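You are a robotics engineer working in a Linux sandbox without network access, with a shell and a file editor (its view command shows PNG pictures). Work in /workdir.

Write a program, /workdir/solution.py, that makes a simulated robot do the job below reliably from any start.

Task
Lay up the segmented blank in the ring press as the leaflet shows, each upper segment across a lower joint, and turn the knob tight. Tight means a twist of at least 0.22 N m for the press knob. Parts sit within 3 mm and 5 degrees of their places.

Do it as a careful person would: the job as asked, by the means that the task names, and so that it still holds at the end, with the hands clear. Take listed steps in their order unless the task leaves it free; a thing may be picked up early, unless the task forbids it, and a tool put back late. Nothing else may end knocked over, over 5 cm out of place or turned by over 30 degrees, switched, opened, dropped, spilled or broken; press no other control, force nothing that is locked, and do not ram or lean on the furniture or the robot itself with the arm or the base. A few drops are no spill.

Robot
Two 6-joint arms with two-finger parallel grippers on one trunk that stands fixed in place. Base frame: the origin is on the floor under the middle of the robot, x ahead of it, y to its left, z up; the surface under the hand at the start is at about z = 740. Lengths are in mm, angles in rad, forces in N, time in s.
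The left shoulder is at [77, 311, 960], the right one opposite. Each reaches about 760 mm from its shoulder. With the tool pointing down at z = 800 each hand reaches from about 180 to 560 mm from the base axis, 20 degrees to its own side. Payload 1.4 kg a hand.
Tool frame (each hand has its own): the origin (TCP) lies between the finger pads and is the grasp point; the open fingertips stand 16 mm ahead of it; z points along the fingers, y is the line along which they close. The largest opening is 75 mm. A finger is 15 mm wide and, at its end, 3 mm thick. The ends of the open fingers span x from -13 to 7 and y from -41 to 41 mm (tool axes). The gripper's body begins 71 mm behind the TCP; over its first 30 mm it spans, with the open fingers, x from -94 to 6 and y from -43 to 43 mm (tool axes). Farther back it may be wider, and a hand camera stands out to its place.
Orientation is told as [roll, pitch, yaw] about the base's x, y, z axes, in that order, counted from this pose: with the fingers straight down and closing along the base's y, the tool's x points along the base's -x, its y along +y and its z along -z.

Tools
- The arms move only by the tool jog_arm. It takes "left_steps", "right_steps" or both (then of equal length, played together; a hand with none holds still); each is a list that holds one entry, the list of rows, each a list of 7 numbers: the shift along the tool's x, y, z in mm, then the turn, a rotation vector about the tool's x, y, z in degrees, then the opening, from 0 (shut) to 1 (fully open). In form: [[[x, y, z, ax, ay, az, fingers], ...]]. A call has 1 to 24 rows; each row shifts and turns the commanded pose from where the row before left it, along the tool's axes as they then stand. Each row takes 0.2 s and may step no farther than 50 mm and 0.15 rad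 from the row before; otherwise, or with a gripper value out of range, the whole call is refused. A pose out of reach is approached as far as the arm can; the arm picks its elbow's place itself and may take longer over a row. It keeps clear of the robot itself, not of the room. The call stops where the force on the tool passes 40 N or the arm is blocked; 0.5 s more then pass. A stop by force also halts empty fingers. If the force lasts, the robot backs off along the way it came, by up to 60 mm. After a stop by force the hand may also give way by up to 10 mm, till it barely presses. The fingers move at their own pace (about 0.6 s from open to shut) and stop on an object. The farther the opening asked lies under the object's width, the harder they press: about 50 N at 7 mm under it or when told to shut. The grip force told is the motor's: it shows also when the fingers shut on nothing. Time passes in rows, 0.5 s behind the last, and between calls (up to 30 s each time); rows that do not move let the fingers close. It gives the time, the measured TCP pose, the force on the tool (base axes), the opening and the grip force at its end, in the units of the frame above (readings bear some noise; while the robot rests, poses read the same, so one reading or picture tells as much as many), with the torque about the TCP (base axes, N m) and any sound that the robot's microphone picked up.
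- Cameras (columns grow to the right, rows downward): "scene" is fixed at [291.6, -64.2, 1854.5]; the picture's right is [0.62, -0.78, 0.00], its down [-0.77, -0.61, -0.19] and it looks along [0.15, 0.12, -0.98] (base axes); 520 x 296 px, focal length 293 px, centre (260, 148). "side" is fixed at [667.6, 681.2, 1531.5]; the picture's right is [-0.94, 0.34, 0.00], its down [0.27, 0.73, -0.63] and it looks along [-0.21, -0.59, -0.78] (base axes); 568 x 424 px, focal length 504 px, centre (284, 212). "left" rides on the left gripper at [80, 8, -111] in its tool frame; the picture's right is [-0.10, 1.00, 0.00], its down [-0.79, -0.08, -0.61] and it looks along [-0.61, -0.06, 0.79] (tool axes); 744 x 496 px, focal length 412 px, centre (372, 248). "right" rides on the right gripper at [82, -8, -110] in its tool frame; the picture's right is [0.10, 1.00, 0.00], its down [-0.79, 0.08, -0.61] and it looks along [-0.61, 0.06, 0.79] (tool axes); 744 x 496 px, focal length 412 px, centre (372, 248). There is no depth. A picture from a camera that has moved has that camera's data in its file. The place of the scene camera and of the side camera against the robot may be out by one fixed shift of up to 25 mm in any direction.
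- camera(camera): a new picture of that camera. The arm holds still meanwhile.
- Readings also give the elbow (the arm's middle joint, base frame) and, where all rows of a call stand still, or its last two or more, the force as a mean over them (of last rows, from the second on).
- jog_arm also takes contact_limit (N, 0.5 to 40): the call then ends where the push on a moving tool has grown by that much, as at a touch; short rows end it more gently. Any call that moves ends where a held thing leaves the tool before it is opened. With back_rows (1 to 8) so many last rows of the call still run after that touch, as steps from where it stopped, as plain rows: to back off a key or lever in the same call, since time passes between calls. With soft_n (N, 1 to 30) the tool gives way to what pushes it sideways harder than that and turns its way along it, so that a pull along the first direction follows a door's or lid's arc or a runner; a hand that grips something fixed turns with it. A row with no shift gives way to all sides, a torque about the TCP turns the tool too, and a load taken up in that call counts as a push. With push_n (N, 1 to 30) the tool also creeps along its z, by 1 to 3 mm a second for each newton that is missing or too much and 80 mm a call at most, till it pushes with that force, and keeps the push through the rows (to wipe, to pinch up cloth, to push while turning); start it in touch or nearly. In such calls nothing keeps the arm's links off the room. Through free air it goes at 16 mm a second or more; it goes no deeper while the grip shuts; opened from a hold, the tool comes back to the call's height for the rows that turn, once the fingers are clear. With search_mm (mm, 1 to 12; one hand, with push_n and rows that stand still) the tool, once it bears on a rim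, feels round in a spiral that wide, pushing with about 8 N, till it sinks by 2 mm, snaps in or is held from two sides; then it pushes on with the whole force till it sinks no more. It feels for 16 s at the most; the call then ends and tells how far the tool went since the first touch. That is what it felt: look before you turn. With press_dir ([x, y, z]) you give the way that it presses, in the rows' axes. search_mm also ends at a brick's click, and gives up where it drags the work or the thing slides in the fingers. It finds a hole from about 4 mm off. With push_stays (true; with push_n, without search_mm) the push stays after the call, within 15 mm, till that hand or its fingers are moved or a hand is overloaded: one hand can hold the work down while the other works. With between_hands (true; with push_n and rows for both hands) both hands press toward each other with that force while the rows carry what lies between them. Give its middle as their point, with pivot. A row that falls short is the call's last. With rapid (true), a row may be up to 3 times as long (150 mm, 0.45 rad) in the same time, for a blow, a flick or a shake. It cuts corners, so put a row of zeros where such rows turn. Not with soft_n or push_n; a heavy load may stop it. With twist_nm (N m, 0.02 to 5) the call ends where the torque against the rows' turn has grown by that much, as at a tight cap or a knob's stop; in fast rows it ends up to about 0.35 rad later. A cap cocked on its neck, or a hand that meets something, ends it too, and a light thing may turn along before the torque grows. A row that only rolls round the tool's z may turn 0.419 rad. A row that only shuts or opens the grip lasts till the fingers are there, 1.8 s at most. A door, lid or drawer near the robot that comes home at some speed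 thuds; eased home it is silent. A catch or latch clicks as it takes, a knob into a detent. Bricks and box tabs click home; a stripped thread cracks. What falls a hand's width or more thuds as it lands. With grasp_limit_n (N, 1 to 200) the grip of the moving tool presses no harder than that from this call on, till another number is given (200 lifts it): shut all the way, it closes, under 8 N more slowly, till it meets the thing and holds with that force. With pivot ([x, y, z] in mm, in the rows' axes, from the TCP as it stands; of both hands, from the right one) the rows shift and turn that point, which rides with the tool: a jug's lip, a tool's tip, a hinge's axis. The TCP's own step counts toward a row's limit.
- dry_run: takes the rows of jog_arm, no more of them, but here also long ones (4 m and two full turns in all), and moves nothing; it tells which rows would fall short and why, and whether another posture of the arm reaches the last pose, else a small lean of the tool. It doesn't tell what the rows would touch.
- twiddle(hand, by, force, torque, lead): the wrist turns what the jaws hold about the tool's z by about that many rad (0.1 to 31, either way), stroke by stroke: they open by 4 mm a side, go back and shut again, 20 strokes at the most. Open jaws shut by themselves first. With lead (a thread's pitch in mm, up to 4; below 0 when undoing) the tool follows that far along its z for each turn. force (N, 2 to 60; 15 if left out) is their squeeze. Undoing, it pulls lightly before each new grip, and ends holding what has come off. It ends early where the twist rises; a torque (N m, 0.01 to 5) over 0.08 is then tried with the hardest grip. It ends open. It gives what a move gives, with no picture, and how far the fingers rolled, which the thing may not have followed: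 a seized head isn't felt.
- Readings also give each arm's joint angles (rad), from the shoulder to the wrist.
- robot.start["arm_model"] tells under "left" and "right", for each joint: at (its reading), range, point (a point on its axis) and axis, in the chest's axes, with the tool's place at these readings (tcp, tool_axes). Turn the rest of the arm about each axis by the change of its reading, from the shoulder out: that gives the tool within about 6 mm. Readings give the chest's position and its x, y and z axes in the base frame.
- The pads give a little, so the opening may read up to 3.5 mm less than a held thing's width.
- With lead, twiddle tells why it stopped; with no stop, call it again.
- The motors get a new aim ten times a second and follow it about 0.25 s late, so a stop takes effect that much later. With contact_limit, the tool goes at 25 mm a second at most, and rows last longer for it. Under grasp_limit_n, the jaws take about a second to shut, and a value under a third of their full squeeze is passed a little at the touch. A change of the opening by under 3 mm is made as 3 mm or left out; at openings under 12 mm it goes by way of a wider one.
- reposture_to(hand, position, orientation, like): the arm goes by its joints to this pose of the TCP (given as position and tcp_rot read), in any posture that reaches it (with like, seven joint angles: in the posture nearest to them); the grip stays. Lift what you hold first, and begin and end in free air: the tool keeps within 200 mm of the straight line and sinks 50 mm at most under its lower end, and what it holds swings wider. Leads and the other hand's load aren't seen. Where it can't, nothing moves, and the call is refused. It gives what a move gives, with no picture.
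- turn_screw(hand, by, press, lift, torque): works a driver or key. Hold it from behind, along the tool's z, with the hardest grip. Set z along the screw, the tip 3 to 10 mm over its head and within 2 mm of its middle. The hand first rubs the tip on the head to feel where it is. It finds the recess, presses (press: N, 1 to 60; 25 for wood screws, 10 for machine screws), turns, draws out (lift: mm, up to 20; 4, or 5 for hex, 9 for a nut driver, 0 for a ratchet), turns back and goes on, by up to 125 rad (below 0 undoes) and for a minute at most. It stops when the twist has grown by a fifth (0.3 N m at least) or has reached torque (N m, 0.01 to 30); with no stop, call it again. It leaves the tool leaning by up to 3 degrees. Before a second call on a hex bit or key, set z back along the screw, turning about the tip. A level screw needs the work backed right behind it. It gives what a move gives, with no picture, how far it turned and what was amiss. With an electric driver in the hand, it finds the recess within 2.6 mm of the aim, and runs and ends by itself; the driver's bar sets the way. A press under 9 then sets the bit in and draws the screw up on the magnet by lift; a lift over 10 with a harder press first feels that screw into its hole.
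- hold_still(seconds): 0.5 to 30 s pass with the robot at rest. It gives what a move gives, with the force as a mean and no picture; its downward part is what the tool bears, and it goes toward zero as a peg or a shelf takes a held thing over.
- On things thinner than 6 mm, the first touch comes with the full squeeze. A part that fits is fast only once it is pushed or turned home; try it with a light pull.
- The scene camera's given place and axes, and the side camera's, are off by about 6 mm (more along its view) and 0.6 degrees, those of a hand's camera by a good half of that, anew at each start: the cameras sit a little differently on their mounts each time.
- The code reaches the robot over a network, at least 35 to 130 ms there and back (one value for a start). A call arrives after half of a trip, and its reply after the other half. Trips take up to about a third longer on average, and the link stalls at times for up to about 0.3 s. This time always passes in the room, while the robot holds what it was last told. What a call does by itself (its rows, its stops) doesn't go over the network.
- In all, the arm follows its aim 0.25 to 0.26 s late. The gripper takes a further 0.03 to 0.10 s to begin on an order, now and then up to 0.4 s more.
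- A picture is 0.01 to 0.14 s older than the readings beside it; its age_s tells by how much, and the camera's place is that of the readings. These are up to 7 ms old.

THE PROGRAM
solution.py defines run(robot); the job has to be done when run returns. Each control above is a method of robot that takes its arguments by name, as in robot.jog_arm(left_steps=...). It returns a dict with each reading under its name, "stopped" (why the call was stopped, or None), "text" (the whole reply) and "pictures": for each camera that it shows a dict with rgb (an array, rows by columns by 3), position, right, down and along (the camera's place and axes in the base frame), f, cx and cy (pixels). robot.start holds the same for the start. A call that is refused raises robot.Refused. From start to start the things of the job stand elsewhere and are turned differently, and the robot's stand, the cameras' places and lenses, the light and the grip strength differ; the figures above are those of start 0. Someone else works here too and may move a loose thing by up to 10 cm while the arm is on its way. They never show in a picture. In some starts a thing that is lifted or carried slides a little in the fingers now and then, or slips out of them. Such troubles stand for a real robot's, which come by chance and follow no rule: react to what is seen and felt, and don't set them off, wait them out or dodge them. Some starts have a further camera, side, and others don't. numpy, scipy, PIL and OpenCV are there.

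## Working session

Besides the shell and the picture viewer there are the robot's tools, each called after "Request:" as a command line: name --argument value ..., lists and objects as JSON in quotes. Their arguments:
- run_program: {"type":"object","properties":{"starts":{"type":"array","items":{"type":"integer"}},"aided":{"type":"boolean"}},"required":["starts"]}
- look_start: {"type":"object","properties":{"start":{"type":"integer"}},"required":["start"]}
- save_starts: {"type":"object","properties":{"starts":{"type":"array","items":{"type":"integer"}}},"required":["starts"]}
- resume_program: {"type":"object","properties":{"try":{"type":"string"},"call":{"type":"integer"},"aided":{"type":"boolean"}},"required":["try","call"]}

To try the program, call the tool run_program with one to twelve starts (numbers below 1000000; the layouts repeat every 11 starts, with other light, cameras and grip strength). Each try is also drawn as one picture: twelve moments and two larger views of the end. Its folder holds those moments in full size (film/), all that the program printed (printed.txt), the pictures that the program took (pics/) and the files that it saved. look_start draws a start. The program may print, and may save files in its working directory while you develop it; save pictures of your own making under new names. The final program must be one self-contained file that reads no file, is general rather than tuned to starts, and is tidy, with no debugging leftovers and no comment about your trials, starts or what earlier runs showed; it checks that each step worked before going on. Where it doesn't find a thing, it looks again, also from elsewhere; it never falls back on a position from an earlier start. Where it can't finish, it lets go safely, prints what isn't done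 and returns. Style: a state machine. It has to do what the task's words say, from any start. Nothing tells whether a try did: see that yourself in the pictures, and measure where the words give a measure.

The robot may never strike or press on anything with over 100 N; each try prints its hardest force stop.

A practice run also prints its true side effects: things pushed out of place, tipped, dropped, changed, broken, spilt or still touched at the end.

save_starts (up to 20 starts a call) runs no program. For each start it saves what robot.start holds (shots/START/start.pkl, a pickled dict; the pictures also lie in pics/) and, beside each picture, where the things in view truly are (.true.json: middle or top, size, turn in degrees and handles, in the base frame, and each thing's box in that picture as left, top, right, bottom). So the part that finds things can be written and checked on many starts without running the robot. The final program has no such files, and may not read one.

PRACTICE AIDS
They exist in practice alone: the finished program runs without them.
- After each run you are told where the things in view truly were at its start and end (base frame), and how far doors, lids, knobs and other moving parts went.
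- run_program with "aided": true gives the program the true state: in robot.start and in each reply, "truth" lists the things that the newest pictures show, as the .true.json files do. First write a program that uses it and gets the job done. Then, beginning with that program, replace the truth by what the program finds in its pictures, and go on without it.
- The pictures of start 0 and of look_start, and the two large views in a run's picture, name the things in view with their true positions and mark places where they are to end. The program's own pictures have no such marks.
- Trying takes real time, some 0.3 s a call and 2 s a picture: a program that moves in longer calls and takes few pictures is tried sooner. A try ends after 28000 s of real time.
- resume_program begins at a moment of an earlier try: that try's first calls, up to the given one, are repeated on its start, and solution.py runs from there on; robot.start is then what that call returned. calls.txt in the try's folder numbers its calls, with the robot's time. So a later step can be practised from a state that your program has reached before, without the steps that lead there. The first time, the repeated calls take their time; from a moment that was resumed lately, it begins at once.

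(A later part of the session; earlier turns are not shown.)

```bash
cd /workdir && sed -n 1,340p src/skills.py
```

```text
# --------------------------------------------------------------------------- moving and looking

class Mover:
    """Takes the arms around the scene and finds things with their cameras."""
    PRESS_VIEWS = ((330, 0, 15, 0), (300, 35, 35, 20), (240, 0, 60, -30), (300, -35, 35, 30), (360, -15, 45, -35), (250, 15, 45, 0))

    def __init__(self, robot):
        self.scene = Scene(robot)
        self.arms = self.scene.arms
        self.busy = list(self.arms)
        self.random = np.random.default_rng(0)

    def room(self, arm):
        other = self.scene.other(arm)
        return Room(self.scene, arm, [other.held], whole_hand(other.side, other.T, other.width))

    def move(self, arm, q, opening=None):
        """Takes the arm to the joints by a free way."""
        if arm.ease(q) < 0.5:
            raise Trouble(f"the {arm.name} arm does not reach that far")
        if arm not in self.busy:
            self.busy.append(arm)
        load = None if arm.held is None else apply(arm.in_hand, arm.held.shape.dots)
        arm.follow(self.room(arm).way(q, max(arm.width, opening or 0.0), load), opening=opening, corners=True)

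    def travel(self, arm, T, opening=None):
        """Takes the tool to the pose, the other arm having made room."""
        self.park(self.scene.other(arm))
        self.move(arm, arm.kin.inverse(T), opening)
        arm.regain()

    def withdraw(self, arm):
        arm.follow(Room(self.scene, arm).way_out(arm.width), 14)

    def clear(self, arm):
        """Lets go of anything that the hand does not carry, and takes it up out of the work."""
        if arm.held is None and arm.opening == 0 and arm.width > 3:
            arm.grip(arm.width + SPARE)
        if arm in self.busy and arm.T[2, 3] < MAT_Z + ROD_TOP + 30:
            self.withdraw(arm)

    def park(self, arm):
        if arm in self.busy:
            self.move(arm, arm.kin.inverse(tool_pose((290, 470 * arm.side, 950), 35 * arm.side, 10)))
            self.busy.remove(arm)

    def nearest_arm(self, spot):
        free = [arm for arm in self.arms if arm.held is None]
        return min(free, key=lambda arm: norm(spot - arm.kin.base))

    def look_at(self, arm, spot, distance, turn=0.0, steepest=15, spin=0.0, opening=0.0, alone=True):
        """A view of the spot, or None if the arm cannot get one."""
        if alone:
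            self.park(self.scene.other(arm))
        q = self.room(arm).viewpoint(spot, distance, turn, steepest, spin, opening)
        if q is None:
            return None
        self.move(arm, q)
        if arm.opening != opening:
            arm.grip(opening)
        return self.scene.look(arm)

    def calibrate(self):
        """Finds the press, and the errors of both arms from how they see it; tells whether all views agree."""
        scene, sightings = self.scene, []

        def sight(arm, view):
            fit = scene.sight_press(view) if view is not None else Fit(None)
            if fit.quality > 0.7:
                sightings.append((arm, arm.joints, inv(view.T) @ squared_up(fit.T)))
                scene.press = Thing(RING_PRESS, calibrate(self.arms, sightings)[0])
                if scene.first_sighting is None:
                    scene.first_sighting, scene.home = sightings[0], scene.press.T

        first_y = 60 if scene.press is None else scene.press.p[1]
        for distance, y in itertools.product((380, 320), (first_y, 220, -120, -260, 340)):
            spot = np.array([570, y, MAT_Z])
            if not sightings:
                sight(self.nearest_arm(spot), self.look_at(self.nearest_arm(spot), spot, distance))
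        if not sightings:
            return False
        first = sightings[0][0]
        for arm, views in ((first, self.PRESS_VIEWS[:-1]), (scene.other(first), self.PRESS_VIEWS), (first, self.PRESS_VIEWS[-1:])):
            for view in views:
                sight(arm, self.look_at(arm, scene.press.p + 20 * UP, *view))
        misses = calibrate(self.arms, sightings)[1]
        arm, joints, seen = scene.first_sighting
        home = arm.kin.forward(joints + arm.bend(joints)) @ arm.mount @ seen
        scene.given = scene.press.T
        scene.home = scene.given if norm((home - scene.given)[:2, 3]) < 10 else shift((*home[:2, 3], MAT_Z))
        LOG("CAL", len(sightings), misses.max(), scene.press.p, (scene.home - scene.given)[:2, 3])
        return misses.max() < 6 and all(sum(s[0] is arm for s in sightings) >= 3 for arm in self.arms)

    def survey(self):
        scene = self.scene
        for arm in sorted(self.arms, key=lambda arm: arm not in self.busy):
            ys = [y for y in scene.home[1, 3] + np.array([-360, -130, 130, 360]) if self.nearest_arm(np.array([500, y, MAT_Z])) is arm]
            for x, y in [(660, y) for y in ys] + [(370, y) for y in ys[::-1]]:
                view = self.look_at(arm, np.array([x, y, MAT_Z]), 340)
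                if view is not None:
                    scene.take_stock(view)

    def look_over(self, spot, forget=0.0, vary=0.0):
        """Takes stock of the things around the spot, afresh of those within forget (mm); vary picks another view."""
        scene, arm = self.scene, self.nearest_arm(spot)
        turn, steepest, spin = vary * self.random.uniform((-30, -10, -20), (30, 20, 20))
        view = (self.look_at(arm, spot, 265, turn, 25 + int(steepest), spin) or self.look_at(arm, spot, 320)
                or self.look_at(arm, spot, 400))
        if view is not None:
            stale = [t for t in scene.loose if norm((t.p - spot)[:2]) < forget]
            scene.forget(stale)
            scene.take_stock(view, thorough=True)
            for old, new in itertools.product(stale, scene.loose):
                if old.kind is new.kind and norm(old.p - new.p) < 45:
                    new.failures = max(new.failures, old.failures)

    def look_over_press(self, arm):
        """Finds the press from afar, and takes stock of what lies on it and around it."""
        scene, other = self.scene, self.scene.other(arm)
        turn, steepest = self.random.uniform((-25, 20), (25, 45))
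        for eye, view in itertools.product((arm, other), ((290, turn, int(steepest)), (330, 0, 25), (400, 25, 35))):
            view = self.look_at(eye, scene.press.p + 25 * UP, *view, opening=Arm.OPEN)
            if view is not None and self.sees_press(view, 12):
                return scene.take_stock(view, thorough=True)
        raise Trouble("the press is not to be seen")

    def sees_press(self, view, reach=6):
        """Corrects the pose of the press, which is sought farther off if it is not within reach (mm)."""
        scene, press = self.scene, self.scene.press
        fit = search(view, PRESS, [press.T], int(reach * view.scale_at(press.p)), (reach, reach, 3, 1.5, 1.5, 4), scene.bodies(press))
        if fit.quality < 0.6:
            LOG("press?", fit.quality)
            fit = max(fit, scene.sight_press(view), key=lambda fit: fit.quality)
        LOG("press", view, press, fit)
        if fit.quality < 0.55 or tilt_of(fit.T) > 5 * DEG:
            return False
        scene.move_press(squared_up(fit.T, yaw_of(press.T)))
        return True

    def refit(self, view, thing, reach):
        """Corrects the pose of a thing that lies within reach (mm) of where it was."""
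        if thing is self.scene.press:
            if not self.sees_press(view, reach):
                raise Trouble("the press is not where it was")
            return
        ray = unit(thing.p - view.eye)
        guesses = [shift(ray * depth) @ turned(thing.T, turn) for turn in (0, -6, 6) for depth in (0, -5, 5)]
        fit = search(view, thing.shape, guesses, int(reach * view.scale_at(thing.p)), (reach, reach, 4, 6, 6, 10),
                     self.scene.bodies(thing), keep=5)
        LOG("refit", view, thing, fit)
        if fit.quality < 0.5:
            raise Trouble(f"the {thing.kind.name} is not where it was")
        thing.T = fit.T

    def sight_held(self, arm, view, first=False):
        """Finds the held thing in the hand, where it may have slid and turned since it was last seen."""
        thing = arm.held
        thing.T = arm.T @ arm.in_hand
        fit = self.fit_sunk(view, thing) if thing.shape is KNOB else self.fit_held(arm, view, first)
        LOG("held", view, thing, fit)
        if fit.quality < 0.4:
            raise Trouble(f"the {thing.kind.name} is not in the hand as it should be")
        thing.T, arm.in_hand = fit.T, inv(arm.T) @ fit.T

    def fit_sunk(self, view, thing):
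        """The best fit of a held thing whose distance the picture does not show: it is taken to slide only downwards."""
        fits = [refine(view, thing.shape, lifted(thing.T, -sunk), (0.1, 0.1, 4, 0.3, 0.3, 0.5), self.scene.bodies(thing),
                       reaches=(3, 2.2, 1.6, 1.6)) for sunk in (0, -2, 2, 4, 6, 8)]
        return max(fits, key=lambda fit: fit.quality - 0.008 * abs(fit.T[2, 3] - thing.p[2]))

    def fit_held(self, arm, view, first):
        thing = arm.held
        shape, others, axes = HELD_SEGMENT if thing.shape is SEGMENT else thing.shape, self.scene.bodies(thing), arm.T[:3, :3]

        def sought(swings, depths, reach):
            ray, pixels = unit(thing.p - view.eye), int(reach * view.scale_at(thing.p))
            guesses = [arm.T @ pose(about(1, swing * DEG)) @ arm.in_hand for swing in swings]
            guesses += [shift(ray * depth) @ thing.T for depth in depths]
            fits = [search(view, shape, [guess], pixels, (reach, 1.0, reach, 2, 8, 2), others, axes) for guess in guesses]
            return max(fits, key=lambda fit: fit.quality - 0.02 * ((fit.T - thing.T)[:3, 3] @ axes[:, 1]) ** 2)

        fit = refine(view, shape, thing.T, (1.5, 0.5, 1.5, 1, 2, 1), others, axes, reaches=(2.2, 1.6, 1.6, 1.6))
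        afresh = sought((0, -3, 3), (-2.5, 2.5), 6)
        if afresh.quality > fit.quality + (0.0 if first else 0.1):
            fit = afresh
        if fit.quality < 0.55:
            wider = sought((0, -8, 8, -16, 16, -25, 25), (-6, 6), 12)
            fit = wider if wider.quality > fit.quality + 0.05 else fit
        return fit


# --------------------------------------------------------------------------- handling loose things

class Handler(Mover):
    """Picks things up, puts them down and slides them over the table."""

    def reach_down(self, arm, thing, G, opening):
        """Brings the open fingers around the thing, to the pose G in the frame of its stance."""
        grasps = thing.grasps
        self.travel(arm, lifted(thing.stance @ G, LIFT), opening)
        for _ in range(3):
            self.refit(self.scene.look(arm), thing, 16)
            if thing.grasps is not grasps:
                raise Trouble(f"the {thing.kind.name} does not lie as it seemed to")
            if norm((thing.stance @ G - arm.T)[:2, 3]) < 7:
                break
            arm.line(lifted(thing.stance @ G, LIFT - 4))
        goal = thing.stance @ G
        arm.line(lifted(goal, 2.5))
        arm.settle(goal, arm.weights(WORLD, (2.5, 2.5, 1.5, 3, 3, 3)))
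        LOG("at grasp", difference(goal, arm.T))

    def pick(self, arm, thing, g):
        """Takes the thing with its grasp number g and lifts it."""
        G, width = thing.grasps.T[g], thing.grasps.width[g]
        self.reach_down(arm, thing, G, width + SPARE)
        arm.grip(0.0)
        LOG("width", arm.width)
        if abs(arm.width + 1.0 - width) > 3.5:
            raise Trouble(f"the fingers missed the {thing.kind.name}")
        arm.held, thing.seat = thing, None
        arm.in_hand = inv(nudged(G, difference(thing.stance @ G, arm.T) * [1, 0, 1, 0, 1, 0])) @ thing.in_stance
        arm.line(lifted(arm.T, LIFT - 2), 14)
        self.sight_held(arm, self.scene.look(arm), first=True)

    def let_go(self, arm, spare=SPARE):
        thing, arm.held = arm.held, None
        thing.T = arm.T @ arm.in_hand
        arm.grip(arm.width + spare)

    def put_down(self, arm, goal, T):
        """Sets the held thing down on the table, with the tool at the goal and the thing near the pose T."""
        scene, thing = self.scene, arm.held
        self.travel(arm, lifted(goal, LIFT))
        self.sight_held(arm, scene.look(arm))
        arm.line(lifted(goal, -1.0 - min(scene.hover(thing.shape, goal @ arm.in_hand), 2.0)))
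        self.let_go(arm)
        thing.T = pose(T[:3, :3], (*thing.p[:2], T[2, 3]))
        self.withdraw(arm)
        self.refit(scene.look(arm), thing, 8)

    def tip_over(self, arm, goal, way):
        """Stands the held segment on an edge, leaning to its flat side, and draws the fingers the given way from under it."""
        scene, thing = self.scene, arm.held
        self.travel(arm, lifted(goal, LIFT))
        self.sight_held(arm, scene.look(arm))
        goal = lifted(goal, -min(scene.hover(thing.shape, goal @ arm.in_hand), 3.0))
        arm.line(lifted(goal, 2), 8)
        arm.land(goal[2, 3] - 0.5, 3)
        LOG("tipping", scene.hover(thing.shape, arm.T @ arm.in_hand), tilt_of(arm.T @ arm.in_hand) / DEG)
        self.let_go(arm, TIPPING_SPARE)
        arm.line(shift(30 * way) @ arm.T, 6)
        self.withdraw(arm)

    def set_aside(self, arm):
        """Sets the held thing down as it is turned, on the freest spot of the table within reach."""
        scene, thing = self.scene, arm.held
        tools = shift(scene.spots - (arm.T @ arm.in_hand)[:3, 3]) @ arm.T
        tools = shift(-np.outer(scene.hover(thing.shape, tools @ arm.in_hand), UP)) @ tools
        room = Room(scene, arm)
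        free = room.reach(tools) * scene.may_lie(scene.spots) * room.gaps(scene.spots + 12 * UP)
        goal = tools[(free + 0.01 * room.reach(tools)).argmax()]
        self.put_down(arm, goal, goal @ arm.in_hand)

    def rake(self, thing, arm, T, stroke):
        """Sets the shut fingers behind the thing at the pose T and draws them along the stroke."""
        before = thing.p
        self.travel(arm, lifted(T, 26), 0.0)
        self.refit(self.scene.look(arm), thing, 16)
        T = shift(thing.p - before) @ T
        arm.line(T, 7)
        arm.settle(T, arm.weights(WORLD, (3, 3, 2, 4, 4, 4)), 2)
        path = [(0.3, 0.0), (0.65, 0.0), (1.0, 0.0), (0.93, 3.0), (0.9, LIFT)]
        arm.trace([shift(share * stroke + height * UP) @ T for share, height in path], 6)
        arm.regain()
        thing.T = shift(stroke - 12 * unit(stroke)) @ thing.T

    def draw_press(self, arm, g, goal):
        """Slides the press by its rod to the goal."""
        scene, G = self.scene, ROD_GRASPS.T[g]
        self.reach_down(arm, scene.press, G, 30.0)
        arm.grip(0.0)
        LOG("width", arm.width)
        if not 3 < arm.width < 11:
            raise Trouble("the fingers missed the rod")
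        hold, aim = inv(scene.press.T) @ arm.T, goal
        for _ in range(5):
            arm.line(aim @ hold, 6)
            guess = arm.T @ inv(hold)
            scene.move_press(pose(about(2, yaw_of(guess)), (*guess[:2, 3], MAT_Z)))
            self.refit(scene.look(arm), scene.press, 14)
            miss = difference(scene.press.T, goal)
            LOG("DRAWN", miss)
            if norm(miss[:2]) < 6 and abs(miss[5]) < 3 * DEG:
                break
            hold = inv(scene.press.T) @ arm.T
            aim = nudged(goal, 0.3 * miss * [1, 1, 0, 0, 0, 1])
        arm.grip(30.0)
        self.refit(scene.look(arm), scene.press, 8)
        self.withdraw(arm)


# --------------------------------------------------------------------------- building up in the press

class Worker(Handler):
    """Lays the parts in the press and turns the knob."""
    TWIST, KNOB_GRIP, STEADYING_FORCE = 0.3, 12.0, 10.0
    # How far (degrees) the knob surely runs from the rod's end before it bears on the hub, and how far it has run.
    FREE_TURN, turned = 1760.0, 0.0

    def tool_for(self, arm, T):
        """The pose of the tool that puts the held thing at the pose T in the press's frame."""
        return self.scene.press.T @ T @ inv(arm.in_hand)

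    def sight_over_press(self, arm, reach=6):
        """Finds the held thing and the press in one picture of the hand's own camera."""
        view = self.scene.look(arm)
        self.sight_held(arm, view)
        self.refit(view, self.scene.press, reach)

    def hold_at(self, arm, T, slack, sight, height=0.0, looks=5):
        """Brings the held thing by sight to a pose in the press's frame, or to a height from which to land there."""
        scene = self.scene
        for left in range(looks, -1, -1):
            sight(arm)
            goal, weights = arm.above(self.tool_for(arm, T), height), arm.weights((scene.press.T @ T)[:3, :3], slack, height > 0)
            misses = weights @ arm.twist(arm.T, goal)
            LOG("hold", difference(scene.press.T @ T, arm.held.T), misses.round(1).tolist())
            if np.abs(misses).max() < 1.15 or not left:
                return
            if (goal - arm.T)[2, 3] > 1.4 * slack[2]:
                arm.line(lifted(goal, 2), 7)
            arm.settle(goal, weights)

    def touch_down(self, arm, T):
        """Sets the held segment down on the lower ring near the pose T, again if it is off along the ring."""
        for attempt in range(3):
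            if attempt:
```

```bash
cd /workdir && sed -n 340,660p src/skills.py
```

```text
            if attempt:
                arm.line(lifted(arm.T, 7), 5)
            self.hold_at(arm, T, (0.6, 1.5, 2.0, 2.0, 1.5, 1.8), self.sight_over_press, 5.5)
            arm.land(self.tool_for(arm, T)[2, 3])
            self.sight_over_press(arm)
            miss = difference(self.scene.press.T @ T, arm.held.T)
            LOG("landed", miss)
            if abs(miss[0]) < 1.0 + 0.4 * attempt and abs(miss[1]) < 3.0 and miss[2] < 2.4:
                return

    def draw_in(self, arm, T):
        """Closes the fingers once more on the segment they have let go, which draws it in to the pose T."""
        scene = self.scene
        for left in range(4, -1, -1):
            goal = lifted(self.tool_for(arm, T), 1.5)
            weights = arm.weights((scene.press.T @ T)[:3, :3], (2.0, 0.5, 2.5, 2.5, 4.0, 1.1))
            LOG("draw in", (weights @ arm.twist(arm.T, goal)).round(1).tolist())
            if np.abs(weights @ arm.twist(arm.T, goal)).max() < 1.15 or not left:
                break
            arm.settle(goal, weights)
            self.refit(scene.look(arm), scene.press, 6)
        arm.grip(0.0)
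        LOG("width", arm.width)
        arm.grip(WIDE + SPARE - 2)

    def between_neighbours(self, seat):
        """How far along the ring and outwards from an upper seat a segment has some play between its neighbours."""
        scene = self.scene
        neighbours = [t.body for t in scene.laid if seat.adjoins(t.seat)]

        def merit(place):
            play = scene.gap(SEGMENT, scene.press.T @ seat.near(*place), neighbours)
            return min(play, 0.8) - 0.1 * math.hypot(place[0], place[1] - 0.6) ** 2

        return max(itertools.product(np.arange(-3, 4) * 0.3, np.arange(2, 6) * 0.3), key=merit)

    def fit_laid(self, view, thing):
        """The best fit of a segment in or on its seat, and whether it lies flat there."""
        seat, press, others = thing.seat, self.scene.press.T, self.scene.bodies(thing)
        places = [press @ seat.near(along, 0.5 * seat.layer) for along in (0, -2, 2)]
        spread = (2, 2, 0.3, 0.3, 0.3, 3) if seat.layer else (1, 0.6, 0.3, 0.3, 0.3, 1)
        flat = search(view, SEGMENT, places, 4 + 3 * seat.layer, spread, others, places[0][:3, :3])
        leans = ((1.5, 3, 14, 0), (-1.5, 3, -14, 0), (0, 2.5, 0, -6), (0, 2.5, 0, 6), (2, 5.6, 0, 0))
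        if seat.layer:
            leans = ((-5, 0, 0, 0), (6, 0, 0, 0), (2, 6, 0, 14), (2, 6, 0, -14))
        fits = [search(view, SEGMENT, [press @ seat.near(0, *lean)], 7, (3, 3, 3, 6, 6, 3), others) for lean in leans]
        fit = max(fits, key=lambda fit: fit.quality)
        LOG("fits", flat.quality, difference(press @ seat.T, flat.T), fit.quality, difference(press @ seat.T, fit.T))
        fit = flat if flat.quality > fit.quality - 0.06 else fit
        LOG("laid", view, thing, fit)
        offset = difference(press @ seat.T, fit.T)
        return fit, offset, fit.quality > 0.33 and offset[2] < 3.6 and norm(offset[3:5]) < 7.5 * DEG

    def lay_segment(self, arm, seat):
        """Lays the held segment in its seat; it comes down outside its neighbours and goes in from there."""
        scene, thing = self.scene, arm.held
        up = 5.5 if seat.layer else 9.0
        aside = 6.5 if any(seat.adjoins(t.seat) for t in scene.laid) else 0.0
        self.travel(arm, self.tool_for(arm, seat.near(out=aside, up=LIFT + 3)))
        self.sight_over_press(arm, 12)
        if not Room(scene, arm).space(self.tool_for(arm, seat.near(up=up)), arm.width + SPARE - 4):
            raise Trouble(f"the {thing.kind.name} is held in a way that leaves the hand no room")
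        for attempt in range(2):
            above = self.tool_for(arm, seat.near(out=aside, up=LIFT))
            if attempt or norm((above - arm.T)[:3, 3]) > 12:
                arm.line(above)
            if aside:
                arm.settle(above, arm.weights((scene.press.T @ seat.T)[:3, :3], (1.5, 3, 6, 3, 3, 2)))
            goal = self.tool_for(arm, seat.near(out=aside, up=up + 2))
            arm.line(goal, 8)
            if (arm.T - goal)[2, 3] < 7.5:
                break
        else:
            raise Trouble(f"something is in the way of the {thing.kind.name}")
        if seat.layer:
            along, out = self.between_neighbours(seat)
            self.touch_down(arm, seat.near(along, 5.0 if aside else out))
            miss = difference(scene.press.T @ seat.near(along, out), thing.T)
            self.let_go(arm)
            if abs(miss[1]) > 0.8 or abs(miss[5]) > 1.6 * DEG:
                self.draw_in(arm, seat.near(along, out))
        else:
            self.hold_at(arm, seat.near(up=up), (0.8, 0.65, 2.0, 2.5, 1.5, 1.3), self.sight_over_press)
            LOG("rel", difference(scene.press.T @ seat.T, thing.T))
            self.let_go(arm)
        thing.seat, thing.T = seat, scene.press.T @ seat.T
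        view = scene.look(arm)
        self.refit(view, scene.press, 6)
        fit, offset, flat = self.fit_laid(view, thing)
        LOG("LAID", thing.kind.name[:3], SEATS.index(seat), offset, flat)
        thing.T = fit.T
        if not flat or norm(offset[:2]) > 3.0:
            thing.seat, thing.failures = None, thing.failures + 1
        self.withdraw(arm)

    def inspect(self, layer):
        """Looks at a layer with both cameras and frees the seats whose segments do not sit; tells whether all do."""
        scene = self.scene
        sightings = {thing: [] for thing in scene.laid if thing.seat.layer == layer}
        for arm in sorted(self.arms, key=lambda arm: arm not in self.busy):
            view = self.look_at(arm, scene.press.p + 30 * UP, 245, steepest=20, opening=Arm.OPEN)
            if view is not None and self.sees_press(view, 12):
                for thing, seen in sightings.items():
                    seen.append(self.fit_laid(view, thing))
        for thing, seen in sightings.items():
            if not seen:
                raise Trouble("the press is not to be seen")
            weights = np.array([(fit.quality * fit.seen + 0.01) ** 3 for fit, _, _ in seen])
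            offsets, flats = (np.array([sighting[i] for sighting in seen]) for i in (1, 2))
            offset = np.average(offsets, 0, weights * np.where(flats, 1.0, 0.3))
            LOG("insp", SEATS.index(thing.seat), *[x for s in seen for x in (s[0].quality, s[0].seen, s[1])])
            thing.T = nudged(scene.press.T @ thing.seat.T, offset)
            allowed = min(2.1 + 0.2 * thing.failures, 2.5) if layer and len(sightings) < 8 else 2.5
            if weights @ flats < 0.25 * weights.sum() or norm(offset[:2]) > allowed or abs(offset[5]) > 3.5 * DEG:
                LOG("UNSEATED", SEATS.index(thing.seat), offset)
                thing.seat, thing.failures = None, thing.failures + 1
        return all(thing.seat for thing in sightings)

    def sight_from_aside(self, arm):
        """Places the press against the held thing as the other arm's camera sees the two."""
        scene, thing = self.scene, arm.held
        view = scene.look(scene.other(arm))
        thing.T = expected = arm.T @ arm.in_hand
        guesses = [shift(unit(thing.p - view.eye) * depth) @ expected for depth in (0, -6, 6, -12, 12)]
        fit = search(view, thing.shape, guesses, int(16 * view.scale_at(thing.p)), (12, 12, 8, 4, 4, 0.1), keep=5)
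        LOG("held", view, thing, fit)
        if fit.quality < 0.5:
            raise Trouble(f"the {thing.kind.name} is not to be seen over the rod")
        thing.T = fit.T
        scene.move_press(fit.T @ inv(expected) @ scene.press.T)
        self.refit(view, scene.press, 16)
        scene.move_press(expected @ inv(fit.T) @ scene.press.T)
        thing.T = expected

    def watch(self, arm):
        """Has the other arm look at the rod from its side."""
        watcher = self.scene.other(arm)
        for view in ((290, 0, 45), (320, 0, 40), (290, 20 * watcher.side, 45), (370, 0, 45)):
            if self.look_at(watcher, self.scene.press.p + 60 * UP, *view, alone=False) is not None:
                return
        raise Trouble(f"the {watcher.name} camera gets no view of the rod")

    def lay_plate(self, arm, seat, turn):
        """Threads the held plate on the rod and lowers it on the ring."""
        scene, thing = self.scene, arm.held

        def at(up):
            return turned(seat.near(up=up), turn)

        def height():
            return difference(scene.press.T @ seat.T, thing.T)[2]

        self.travel(arm, self.tool_for(arm, at(seat.travel + 22)))
        self.sight_held(arm, scene.look(arm))
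        self.watch(arm)
        self.sight_from_aside(arm)
        for _ in range(7):
            arm.line(self.tool_for(arm, at(seat.travel + 5)), 6)
            self.hold_at(arm, at(seat.travel + 3), (0.6, 0.6, 1.6, 1.2, 1.2, 20), self.sight_from_aside)
            arm.line(self.tool_for(arm, at(seat.travel - 12)), 4)
            self.sight_from_aside(arm)
            LOG("PLATE", difference(scene.press.T @ at(seat.travel), thing.T))
            if height() < seat.travel - 3.5:
                break
        else:
            raise Trouble("the plate does not go on the rod")
        for over in (0, 3, 7, 12):
            before = height()
            arm.line(self.tool_for(arm, at(-over)), 5)
            self.sight_from_aside(arm)
            LOG("PLATE", difference(scene.press.T @ at(0), thing.T))
            if height() < 1.5 or before - 1.0 < height() < 4.0:
                break
        self.let_go(arm)
        thing.seat, thing.T = seat, scene.press.T @ at(0)
        self.withdraw(arm)
        view = scene.look(scene.other(arm))
        self.refit(view, scene.press, 16)
        self.refit(view, thing, 6)
        LOG("LAID plate", difference(scene.press.T @ at(0), thing.T))
        if height() > 3.5 or tilt_of(thing.T) > 4 * DEG:
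            thing.seat = None
            raise Trouble("the plate does not lie flat on the ring")
        thing.T = pose(about(2, yaw_of(thing.T)), thing.p)

    def sight_over_plate(self, arm, reach=6):
        """Finds the plate's hub, and with it the rod, and the knob if it is held, with the hand's own camera."""
        scene = self.scene
        view, plate = scene.look(arm), scene.the(TOP_PLATE)
        if arm.held is not None:
            self.sight_held(arm, view)
        guesses = [shift(unit(plate.p - view.eye) * depth) @ plate.T for depth in reach * np.array([0, -0.5, 0.5, -1, 1])]
        others = scene.bodies(plate, *(t for t in scene.laid if t.shape is SEGMENT))
        fit = search(view, PLATE, guesses, int(reach * view.scale_at(plate.p)), (reach, reach, 4, 1, 1, 0.1), others, keep=5)
        LOG("plate", view, plate, fit)
        if fit.quality < 0.45:
            raise Trouble("the plate is not where it was")
        scene.move_press(shift(apply(fit.T, PLATE_TOP * UP) - apply(plate.T, PLATE_TOP * UP)) @ scene.press.T)
        return view

    def turn_knob(self, arm, degrees, sink, **options):
        """Turns the gripped knob clockwise about the rod, aiming to sink meanwhile (mm); tells whether the twist rose."""
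        knob, before = self.scene.the(STAR_KNOB), arm.T
        shares = np.linspace(0, 1, int(degrees / 8) + 2)[1:]
        shifts = np.outer(shares, -(sink + degrees * PITCH / 360) * UP)
        poses = pose(about(2, -shares * degrees * DEG), knob.p + shifts) @ shift(-knob.p) @ before
        try:
            arm.trace(poses, **options)
        except Stopped as stop:
            LOG("TWIST", stop, arm.moment * 100)
            if "torque" not in str(stop):
                raise
            return True
        finally:
            motion = arm.T @ inv(before)
            knob.T, self.turned = rigid(motion @ knob.T), self.turned - yaw_of(motion) / DEG
        return False

    def start_knob(self, arm, seat, start, length):
        """Sets the held knob on the rod's end and gives it a first turn, which a light pull has to prove."""
        scene, knob = self.scene, arm.held
        on_end = turned(seat.near(up=seat.travel), start)
        self.travel(arm, self.tool_for(arm, lifted(on_end, 22)))
        self.sight_over_plate(arm, 12)
        ahead = unit((inv(scene.press.T) @ arm.T @ arm.mount)[:3, 2] * (1, 1, 0))
        for aside in (0, 2.2, -2.2, 0, 4, -4):
            T = shift(aside * ahead) @ on_end
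            arm.line(self.tool_for(arm, lifted(T, 8)), 8)
            self.hold_at(arm, T, (0.8, 0.8, 1.8, 1.5, 1.5, 8), self.sight_over_plate, 4.5)
            arm.land(self.tool_for(arm, T)[2, 3] - 1.5, 3)
            LOG("KNOB", difference(scene.press.T @ on_end, arm.T @ arm.in_hand))
            self.turned = 0.0
            self.turn_knob(arm, min(length, 60), 4.0, step=25)
            low = arm.T
            LOG("KNOB", difference(scene.press.T @ on_end, arm.T @ arm.in_hand))
            arm.line(lifted(low, 8), 3)
            LOG("KNOB rise", (arm.T - low)[:3, 3])
            if (arm.T - low)[2, 3] < 2.8:
                self.let_go(arm)
                knob.seat = seat
                return self.withdraw(arm)
            arm.line(lifted(arm.T, 5))
        raise Trouble("the knob does not take the thread")

    def sight_knob(self, arm):
        """Finds the knob on the rod; returns its offset from its seat on the hub."""
        scene, knob = self.scene, self.scene.the(STAR_KNOB)
        view = self.sight_over_plate(arm, 10)
        place = scene.press.T @ knob.seat.T
        level = pose(about(2, yaw_of(knob.T)), (*place[:2, 3], knob.p[2]))
        fit = search(view, KNOB, list(turned(level, (0, -15, 15, 30))), 8, (1.5, 1.5, 3, 1, 1, 15), scene.bodies(knob), keep=4)
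        LOG("knob", view, knob, fit)
        if fit.quality < 0.4:
            raise Trouble("the knob is not on the rod")
        knob.T = pose(about(2, yaw_of(fit.T)), fit.T[:3, 3])
        return difference(place, knob.T)

    def steady(self, arm, T):
        """Sets the shut fingers on the plate, at the pose T, and leaves them pressing on it."""
        self.travel(arm, lifted(T, LIFT), 0.0)
        arm.line(lifted(T, 4), 8)
        arm.land(T[2, 3] - 4, 3)
        arm.bear_down(self.STEADYING_FORCE)
        LOG("STEADY", (arm.T - T)[:3, 3], REC.reply[arm.name + "_wrist_force"])
        if (T - arm.T)[2, 3] > 12:
            raise Trouble("the fingers missed the plate")

    def stroke(self, arm, degrees):
        """One stroke at the knob with a light grip; tells whether the twist has stopped it, and a slow second try too.

        The strokes are quick while the knob runs freely, since the upper ring creeps as long as the fingers hold it.
        """
        knob, helper = self.scene.the(STAR_KNOB), self.scene.other(arm)
        pace = dict(step=90, rapid=True) if self.turned + degrees < self.FREE_TURN else dict(step=36, twist_nm=self.TWIST)
        try:
            arm.grip(0.0, grasp_limit_n=self.KNOB_GRIP)
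            if not self.turn_knob(arm, degrees, 0.0, release=KNOB_OPENING, **pace):
                return False
            helper.command, before = helper.reading, self.turned
            tight = self.turn_knob(arm, 20, 0.0, step=9, opening=0.0, twist_nm=self.TWIST) and self.turned < before + 16
            LOG("again", self.turned - before, arm.width)
            if not tight:
                helper.bear_down(self.STEADYING_FORCE)
            return tight
        finally:
            arm.grip(KNOB_OPENING, grasp_limit_n=200)

    def tighten(self, arm, G, start, length, prop):
        """Turns the knob down till it is tight, while the other hand, at the pose prop, steadies the plate."""
        scene, knob, helper = self.scene, self.scene.the(STAR_KNOB), self.scene.other(arm)
        LOG("STROKES", arm.name, round(tilt_of(G) / DEG), start, length)

        def tool(turn, up=1.5):
            return pose(about(2, yaw_of(scene.press.T) + turn * DEG), knob.p + up * UP) @ G

        self.steady(helper, prop)
        self.move(arm, arm.kin.inverse(tool(start, 25)), KNOB_OPENING)
        arm.regain()
        self.sight_knob(arm)
        arm.line(tool(start))
        heights = []
        while len(heights) < 8 or heights[-1] < heights[-8] - 0.5:
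            offset = self.sight_knob(arm)
            heights.append(offset[2])
            turn, place, before = start - (start + 12 - offset[5] / DEG) % 60 + 12, knob.p, self.turned
            if abs(turn - start) > 14:
                arm.line(tool(turn))
            arm.settle(tool(turn), arm.weights(WORLD, (2, 2, 2, 4, 4, 5)), 2)
            tight = self.stroke(arm, max(turn - start + length, 20.0))
            LOG("STROKE", offset, round(turn - start), round(self.turned), knob.p - place, scene.press.p[:2], REC.reply[helper.name + "_wrist_force"][2])
            knob.T = pose(about(2, yaw_of(knob.T)), place - (self.turned - before) * PITCH / 360 * UP)
            if tight and offset[2] < 3.0:
                self.withdraw(arm)
                return self.park(arm)
            arm.trace([tool(t) for t in np.linspace(turn - self.turned + before, start, 12)[1:]], 48)
        raise Trouble("the knob neither goes down nor gets tight")
```

```bash
cd /workdir && cat src/arm.py src/grasp.py src/shapes.py
```

```text
# --------------------------------------------------------------------------- arms

class Trouble(Exception):
    """A step did not go as planned; the job looks again and goes on."""


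class Stopped(Trouble):
    """The robot ended a move early."""


def camera_pose(picture):
    R = np.c_[picture["right"], picture["down"], picture["along"]]
    return pose(rot(rotvec(R)), picture["position"])


class Arm:
    """One arm with its hand. Poses are true ones: the readings put right by the calibrated errors."""
    MOUNTS = {"left": ((-28.45, -31.38, 91.77), (80.5, 7.9, -110.2)),
              "right": ((-30.59, -27.73, 81.12), (80.5, -7.9, -110.2))}
    OPEN = 75.0
    # What the readings miss: six joint offsets and the wrist's sag (degrees), and the shift of the arm's base (mm).
    USUAL_ERRORS = np.array([0, 0, 0, 0, 0, -1.0, 0.9, 0, 0, 0])
    ERROR_SPREAD = np.array([0.5, 1.4, 1.2, 2.0, 1.3, 2.2, 0.4, 6.0, 1.6, 1.0])
    # Per joint: the lead that overcomes friction in a steady move, and the threshold, gain
    # and scatter of its answer to a pulse of one row.
    LEAD = np.array([0.33, 1.35, 0.8, 0.7, 0.55, 0.55]) * DEG
    THRESHOLD = np.array([[0.88, 2.55, 1.4, 1.05, 1.1, 0.87], [0.85, 2.12, 0.95, 0.95, 1.1, 0.87]]) * DEG
    GAIN = np.array([0.62, 0.62, 0.7, 0.52, 0.48, 0.52])
    SCATTER = np.array([0.1, 0.2, 0.24, 0.17, 0.09, 0.09]) * DEG
    STIFFNESS = np.array([80, 80, 80, 10, 10, 10]) * 1000.0
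    SUBSETS = np.array(list(itertools.product((0.0, 1.0), repeat=6)))[1:]

    def __init__(self, robot, name):
        self.robot, self.name = robot, name
        self.side = 1 if name == "left" else -1
        self.told, self.kin = Kinematics(self.side), Kinematics(self.side)
        turn, place = self.MOUNTS[name]
        self.nominal_mount = self.mount = pose(rot(np.array(turn) * DEG), place)
        self.set_errors(self.USUAL_ERRORS)
        self.held, self.in_hand = None, None
        self.lead = np.array([self.LEAD, self.LEAD])
        self.threshold = self.THRESHOLD.copy()
        self.read(robot.start)
        self.command, self.opening = self.reading, self.OPEN
        self.told_mount = inv(self.reading) @ camera_pose(robot.start["pictures"][name])

    def set_errors(self, errors):
        self.errors = errors
        self.kin.base = self.told.base + errors[7:]

    def bend(self, q):
        """How far the true joints are ahead of their readings."""
        return (self.errors[:6] + np.sin(q[..., 1:4].sum(-1))[..., None] * self.errors[6] * np.eye(6)[3]) * DEG

    def ease(self, q):
        return np.minimum(self.kin.ease(q), self.kin.ease(q - self.bend(q)))

    @property
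    def q(self):
        return self.joints + self.bend(self.joints)

    @property
    def T(self):
        return self.kin.forward(self.q)

    def read(self, reply):
        roll, pitch, yaw = reply[self.name + "_tcp_rot"]
        R = about(2, yaw) @ about(1, pitch) @ about(0, roll) @ TOOL_DOWN
        self.width = reply[self.name + "_grip_width"]
        self.moment = np.array(reply[self.name + "_moment"])
        self.angles = list(reply[self.name + "_joint angles"])
        self.locate(pose(R, reply[self.name + "_position"]), self.told.from_reading(self.angles))

    def locate(self, reading, q):
        """Finds the joints, near q, that go with a reading of the tool's pose."""
        weights = np.repeat([0.009, 1.5], 3)
        A = np.r_[self.told.jacobian(q) * weights[:, None], np.eye(6)]
        b = np.r_[self.twist(self.told.forward(q), reading) * weights, np.zeros(6)]
        self.reading, self.joints = reading, q + np.linalg.lstsq(A, b, rcond=None)[0]

    def picture(self):
        picture = self.robot.camera(camera=self.name)["pictures"][self.name]
        self.locate(camera_pose(picture) @ inv(self.told_mount), self.joints)
        return picture

    @staticmethod
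    def twist(T, goal):
        return np.r_[goal[:3, 3] - T[:3, 3], rotvec(goal[:3, :3] @ T[:3, :3].T)]

    def play(self, aims, opening=None, **options):
        """Sends the joint aims, one a row, with one opening or one for each; raises Stopped if the robot stops early."""
        openings = np.clip(np.broadcast_to(self.opening if opening is None else opening, len(aims)), 0.0, self.OPEN)
        stretch = 3.0 if options.get("rapid") else 1.0
        aims, rows = np.array(aims), []
        aims = aims - self.bend(aims - self.bend(aims))
        for goal, self.opening in zip(self.told.forward(np.clip(aims, self.told.LOW, self.told.HIGH)), openings.tolist()):
            whole = difference(self.command, goal)
            parts = int(max(norm(whole[:3]) / 49.0, norm(whole[3:]) / 0.148) / stretch) + 1
            for left in range(parts, 0, -1):
                step = difference(self.command, goal) / left
                rows.append([*step[:3].tolist(), *(step[3:] / DEG).tolist(), self.opening / self.OPEN])
                self.command = nudged(self.command, step)
        for i in range(0, len(rows), 24):
            reply = self.robot.jog_arm(**{self.name + "_steps": [rows[i:i + 24]]}, **options)
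            self.read(reply)
            if reply["stopped"]:
                self.command = self.reading
                if "now the measured one" not in reply["stopped"]:
                    self.regain()
                raise Stopped(f"the {self.name} arm stopped: {reply['stopped']}")

    def regain(self):
        """Makes the present pose the commanded one; the robot changes its command at stops and at its limits."""
        reading = self.reading
        angles = Rotation.from_matrix(reading[:3, :3] @ TOOL_DOWN).as_euler("xyz")
        with contextlib.suppress(self.robot.Refused):
            self.read(self.robot.reposture_to(hand=self.name, position=reading[:3, 3].tolist(),
                                              orientation=angles.tolist(), like=self.angles))
            self.command = reading

    def grip(self, opening, **options):
        """Sets the fingers to the opening (mm) with the arm at rest."""
        self.play([self.q] * 3, opening, **options)

    def bear_down(self, force):
        """Leads the soft joints so that the tool presses on what it rests on (N)."""
        q = self.q
        lead = -force * self.kin.jacobian(q)[2] / self.STIFFNESS
        self.play([q + 0.5 * lead, q + lead, q + lead])

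    def paced(self, knots, step):
        """Joints for the rows of a move through the knots that starts and ends gently, step mm a row at most."""
        fine = np.concatenate([np.linspace(a, b, 8, endpoint=False) for a, b in zip(knots, knots[1:])] + [knots[-1:]])
        T = self.kin.forward(fine)
        lengths = np.maximum(norm(np.diff(T[:, :3, 3], axis=0)), 330 * np.abs(np.diff(fine, axis=0)).max(1))
        travelled = np.r_[0, np.cumsum(lengths + 1e-6)]
        n = int(travelled[-1] / step + 2.5)
        pace = np.minimum(np.minimum(np.arange(n) + 1, n - np.arange(n)) * 0.4, 1.0)
        at = np.cumsum(pace) / pace.sum() * travelled[-1]
        return np.stack([np.interp(at, travelled, column) for column in fine.T], 1)

    def follow(self, waypoints, step=40.0, opening=None, corners=False, release=None, **options):
        """Moves through the joint waypoints, slowly if they are corners, leading each joint by its friction.

        With release, the fingers go to that opening as the move ends.
        """
        knots = np.array([self.q, *waypoints])
        legs = [leg for leg in zip(knots, knots[1:]) if corners and np.abs(leg[1] - leg[0]).max() > 0.3 * DEG]
        path = np.concatenate([self.paced(np.array(leg), step) for leg in legs or [knots]])
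        moves = np.diff(path, axis=0, prepend=[self.q])
        ways = np.sign(moves) * (np.abs(moves) > 0.03 * DEG) * (np.ptp(knots, axis=0) > 0.2 * DEG)
        aims = path + ways * np.where(ways > 0, self.lead[1], self.lead[0])
        if release is not None:
            opening = [self.opening] * (len(aims) + 1) + [release] * 2
        self.play([*aims, aims[-1], aims[-1], path[-1]], opening, **options)
        for j in np.flatnonzero(np.abs(moves[-3:].sum(0)) * np.abs(ways[-1]) > 1.0 * DEG):
            way = int(ways[-1, j] > 0)
            learnt = self.lead[way, j] + 0.25 * (path[-1, j] - self.q[j]) * ways[-1, j]
            self.lead[way, j] = np.clip(learnt, 0.3 * self.LEAD[j], 1.8 * self.LEAD[j])

    def trace(self, poses, step=10.0, **options):
        """Moves the tool through the poses."""
        qs = self.kin.inverse(np.array(poses))
        if self.ease(qs).min() < 0.5:
            raise Trouble(f"the {self.name} arm does not reach that far")
        self.follow(qs, step, **options)

    def line(self, goal, step=10.0):
        """Moves the tool straight to the pose."""
        start = self.T
        whole = difference(start, goal)
        n = int(norm(whole[:3]) / 15) + 1
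        self.trace([nudged(start, whole * i / n) for i in range(1, n + 1)], step)

    def weights(self, axes, slack, landing=False):
        """Turns a twist into multiples of the slack (mm, degrees) along and about the axes.

        For a landing, what counts is the twist that is left once the shoulder alone has put the height right.
        """
        shear = np.eye(6)
        if landing:
            arc = self.kin.jacobian(self.q)[:, 1]
            shear[:, 2] = np.where(shear[:, 2], 1.0, -arc / arc[2])
        return np.kron(np.eye(2), axes.T) @ shear / (np.array(slack) * np.repeat([1.0, DEG], 3))[:, None]

    def settle(self, goal, weights, tries=3):
        """Taps the joints towards the goal till the weighted miss is small."""
        for _ in range(tries):
            miss = weights @ self.twist(self.T, goal)
            if np.abs(miss).max() < 1.0:
                return
            self.tap(self.best_steps(miss, weights @ self.kin.jacobian(self.q)))

    def shoulder_step(self, rise):
        """The step of the shoulder alone that raises the tool by that much."""
        return np.eye(6)[1] * rise / self.kin.jacobian(self.q)[2, 1]

    def above(self, goal, height):
        """The pose from which the shoulder alone lowers the tool to the goal."""
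        q = self.kin.inverse(goal) + self.shoulder_step(height)
        if self.ease(q) < 0.5:
            raise Trouble(f"the {self.name} arm does not reach that far")
        return self.kin.forward(q)

    def land(self, level, tries=4):
        """Lowers the tool gently, by the shoulder alone, to the level or onto what is there."""
        for more in range(tries):
            height = self.T[2, 3] - level
            if height < 0.6:
                return
            self.tap(self.shoulder_step(-min(height, 4.5) - 0.8 - 0.5 * more), learn=False)

    def best_steps(self, miss, J):
        """Joint steps that leave the least miss, given that every joint that moves adds scatter."""
        effect = (J * J).sum(0)
        A = J * self.SUBSETS[:, None, :]
        At = np.swapaxes(A, 1, 2)
        steps = np.linalg.solve(At @ A + np.diag(0.02 * effect), (At @ miss)[..., None])[..., 0]
        scatter = self.SUBSETS * self.SCATTER ** 2 + 0.02 * steps ** 2
        left = miss - steps @ J.T
        return steps[(norm(left) ** 2 + scatter @ effect + 10.0 * (np.abs(left).max(1) > 0.8)).argmin()]

    def tap(self, steps, learn=True):
        """Moves joints by small steps: a pulse for the finest ones, a held lead for the others."""
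        before, ways, joints = self.q, np.sign(steps), np.arange(6)
        up = (steps > 0).astype(int)
        held = np.abs(steps) > 0.8 * DEG
        pulse = ways * (self.threshold[up, joints] + np.abs(steps) / self.GAIN)
        lead = np.where(held, steps + ways * self.lead[up, joints], 0.0)
        aims = [lead] * (3 * held.any()) + [np.where(held, lead, pulse), steps]
        self.play(before + np.array(aims), rapid=True)
        gone = (self.q - before) * ways
        for j in np.flatnonzero((ways != 0) & ~held & learn):
            short = (abs(steps[j]) - gone[j]) / self.GAIN[j]
            learnt = self.threshold[up[j], j] + 0.45 * short
            self.threshold[up[j], j] = np.clip(learnt, 0.4 * self.THRESHOLD[0, j], 1.8 * self.THRESHOLD[0, j])


# --------------------------------------------------------------------------- ways to hold things

SPARE, TIPPING_SPARE, KNOB_OPENING = 16.0, 8.0, 56.0
TILTS = (-30, -20, -10, 0, 10, 20, 27, 33, 39, 45)


class Grasps:
    """Tool poses in a thing's frame, each with the thing's width between the fingers and a merit.

    A hold is (centre, height of the fingertips, heading, width, merit); the tool may be tilted in each.
    """

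    def __init__(self, holds):
        entries = [(self.tool_at(centre, tips, heading, tilt), width, merit - abs(tilt - 15) / 150)
                   for centre, tips, heading, width, merit in holds for tilt in TILTS]
        self.T, self.width, self.merit = (np.array(column) for column in zip(*entries))
        self.opening = self.width + SPARE

    @staticmethod
    def tool_at(centre, tips, heading, tilt):
        T = tool_pose((0, 0, 0), heading, tilt)
        pad, corners = apply(T, (0, 0, 9)), apply(T, [(-6.5, 0, 16), (6.5, 0, 16)])
        return shift((centre[0] - pad[0], centre[1] - pad[1], tips - corners[:, 2].min())) @ T


SEGMENT_GRASPS = Grasps([((0, 0), -3, heading, WIDE, 1.0) for heading in (0, 180)] +
                        [((-3.95 * end, 4.43), -3, heading * end, 50.0, 0.7) for end in (1, -1) for heading in (67.5, -112.5)])
EDGEWISE_GRASPS = Grasps([((0, 0), tips, heading, THICK, 0.8 + tips / 20) for tips in (1, 4) for heading in (0, 180)])
PLATE_GRASPS = Grasps([((0, 0), 15, heading, 35.6, 1.0) for heading in range(0, 360, 15)])
KNOB_GRASPS = Grasps([((0, 0), 7.3, heading, 36.5, 1.0) for heading in range(0, 360, 60)] +
                     [((0, 0), 9.3, heading, 42.0, 0.5) for heading in range(30, 360, 60)])
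ROD_GRASPS = Grasps([((0, 0), tips, heading, 8.0, 1 - tips / 200) for tips in (24, 42, 64) for heading in range(0, 360, 20)])


# --------------------------------------------------------------------------- the things of the job

TABLE_Z, MAT_Z = 740.0, 749.0
MAT_HALF = np.array([152.0, 398.0])
FLOOR, BED, RIM, ROD_TOP = 11.0, 11.7, 17.0, 94.0
RING_RADIUS, THICK, WIDE, LONG = 52.0, 22.0, 28.0, 54.25
PLATE_THICK, PLATE_TOP, PITCH = 9.0, 31.0, 1.25
MITRE = 22.5 * DEG


def octagon(apothem, z):
    return circle(apothem / math.cos(MITRE), 8, z, MITRE)


def press_shape():
    """Origin under the rod; x points at the middle of a side."""
    outer, trough, island = octagon(88.0, RIM), octagon(66.75, RIM), octagon(37.25, RIM)
    solids = [prism(outer, 0, FLOOR), prism(island, FLOOR - 1, RIM), prism(circle(4.0, 10, 0), FLOOR, ROD_TOP)]
    solids += [prism(np.r_[a, b], FLOOR - 1, RIM) for a, b in zip(loop(outer), loop(trough))]
    edges = [loop(outer), loop(trough), loop(island), loop(at_height(outer, 0)), loop(at_height(trough, FLOOR)),
             loop(at_height(island, FLOOR)), np.stack([outer, at_height(outer, 0)], 1), loop(circle(3.3, 8, ROD_TOP))]
    return Shape(solids, edges, [(0, 0, 4.0, RIM + 2, ROD_TOP - 7)])


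def segment_shape(bevels, bevel=0.8):
    """Origin in the middle; x runs along the ring and y outwards. Only close views show both edges of the bevels."""
    def face(inset, z):
        y = np.array([1, 1, -1, -1]) * (WIDE / 2 - inset)
        half = LONG / 2 - inset / math.cos(MITRE) + (y - WIDE / 2) * math.tan(MITRE)
        return np.c_[half * [1, -1, -1, 1], y, np.full(4, z)]

    sides = [face(0, THICK / 2 - bevel), face(0, bevel - THICK / 2)]
    flats = [face(bevel if bevels else 3.0, z) for z in (THICK / 2, -THICK / 2)]
    return Shape([Solid(np.concatenate(sides + flats))], [*map(loop, sides + flats * bevels), np.stack(sides, 1)])


def plate_shape(radius=66.0, thick=PLATE_THICK, hub=18.0, top=PLATE_TOP, bevel=1.0):
    """Origin in the middle of the underside."""
    disc = [circle(radius, 48, bevel), circle(radius, 48, thick - bevel), circle(radius - bevel, 48, thick)]
    boss = [circle(hub, 32, thick), circle(hub, 32, top - bevel), circle(hub - bevel, 32, top)]
    solids = [Solid(np.concatenate([at_height(disc[2], 0), *disc])[::2]), Solid(np.concatenate(boss)[::2])]
    return Shape(solids, [*map(loop, disc[:2] + boss + [circle(5.3, 16, top)])],
                 [(0, 0, hub, thick + 1, top - 2), (0, 0, radius, 1.5, thick - 1.5)])


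def knob_shape(mean=19.1, wave=2.0, low=8.9, top=21.7, boss=8.3, bevel=0.4):
    """Origin under the brass boss; x points at a lobe."""
    def star(inset, z):
        rim = circle(1.0, 60, 0)
        return at_height(rim * (mean - inset + wave * np.cos(np.arange(60) * math.pi / 5))[:, None], z)

    body = star(0.5, 0)
    bars = [prism(body[(np.r_[-3:4, 27:34] + 10 * k) % 60], low + 0.4, top - 0.4) for k in range(3)]
    lobes = [(x, y, 4.5, low + 1.5, top - 1.5) for x, y, _ in circle(mean + wave - 4.5, 6, 0)]
    return Shape(bars + [prism(circle(mean - wave - 0.5, 12, 0), low + 0.4, top - 0.4), prism(circle(boss, 16, 0), 0, low + 1)],
                 [loop(star(bevel, top - bevel)), loop(star(bevel, low + bevel)), loop(circle(boss, 16, 0))],
                 lobes + [(0, 0, boss, 0.5, low - 0.5)])


PRESS, PLATE, KNOB = press_shape(), plate_shape(), knob_shape()
SEGMENT, HELD_SEGMENT = segment_shape(False), segment_shape(True)
FULL_PRESS = PRESS.solids + [prism(octagon(68.0, 0), FLOOR, BED + 2 * THICK)]


# --------------------------------------------------------------------------- the hand, in its tool frame

def finger(side, sections):
    """A piece of a shut finger through sections (z, x of its back, thickness)."""
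    return Solid([(x, side * y, z) for z, back, thick in sections for x in (back, 6.5) for y in (0, thick)])


FINGERS = {side: [finger(side, ((16, -6.5, 3), (-11, -30, 7.3))),
                  finger(side, ((-11, -30, 7.3), (-49, -66, 23), (-57, -88, 25), (-68, -88, 25)))] for side in (1, -1)}
PALM = [box((-94, 7), (-44, 44), (-105, -66)), box((-6, 7), (-40, 40), (-68, -56)),
        box((-80, -8), (-36, 36), (-215, -105))]
CAMERA = {side: [box((66, 101), (8 * side - 15, 8 * side + 15), (-136, -101)),
                 box((-8, 70), (8 * side - 5, 8 * side + 5), (-126, -114))] for side in (1, -1)}


def hand_bodies(T, width):
    """The parts of the hand that its camera sees."""
    return [(PALM[:2], T, 1.5)] + [(FINGERS[s], T @ shift((0, s * width / 2, 0)), 1.0) for s in (1, -1)]


def whole_hand(side, T, width):
    return hand_bodies(T, width) + [(PALM[2:] + CAMERA[side], T, 1.5)]


def finger_outline(width):
    """The edges of the open fingers that stand out against the room."""
    marks = np.array([(5.71, 0.27, 17.76), (-6.98, -0.47, 14.82), (-48.45, 1.98, -31.71),
                      (6.55, 2.66, 15.92), (6.59, 7.37, -10.69), (6.86, 22.89, -48.5)]) + [0, width / 2, 0]
    ends = marks[[(0, 1), (1, 2), (3, 4), (4, 5), (0, 3)], :]
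    ends = ends + (ends[:, ::-1] - ends) * 0.08
    return Shape([], [ends, ends * [1, -1, 1]])
```

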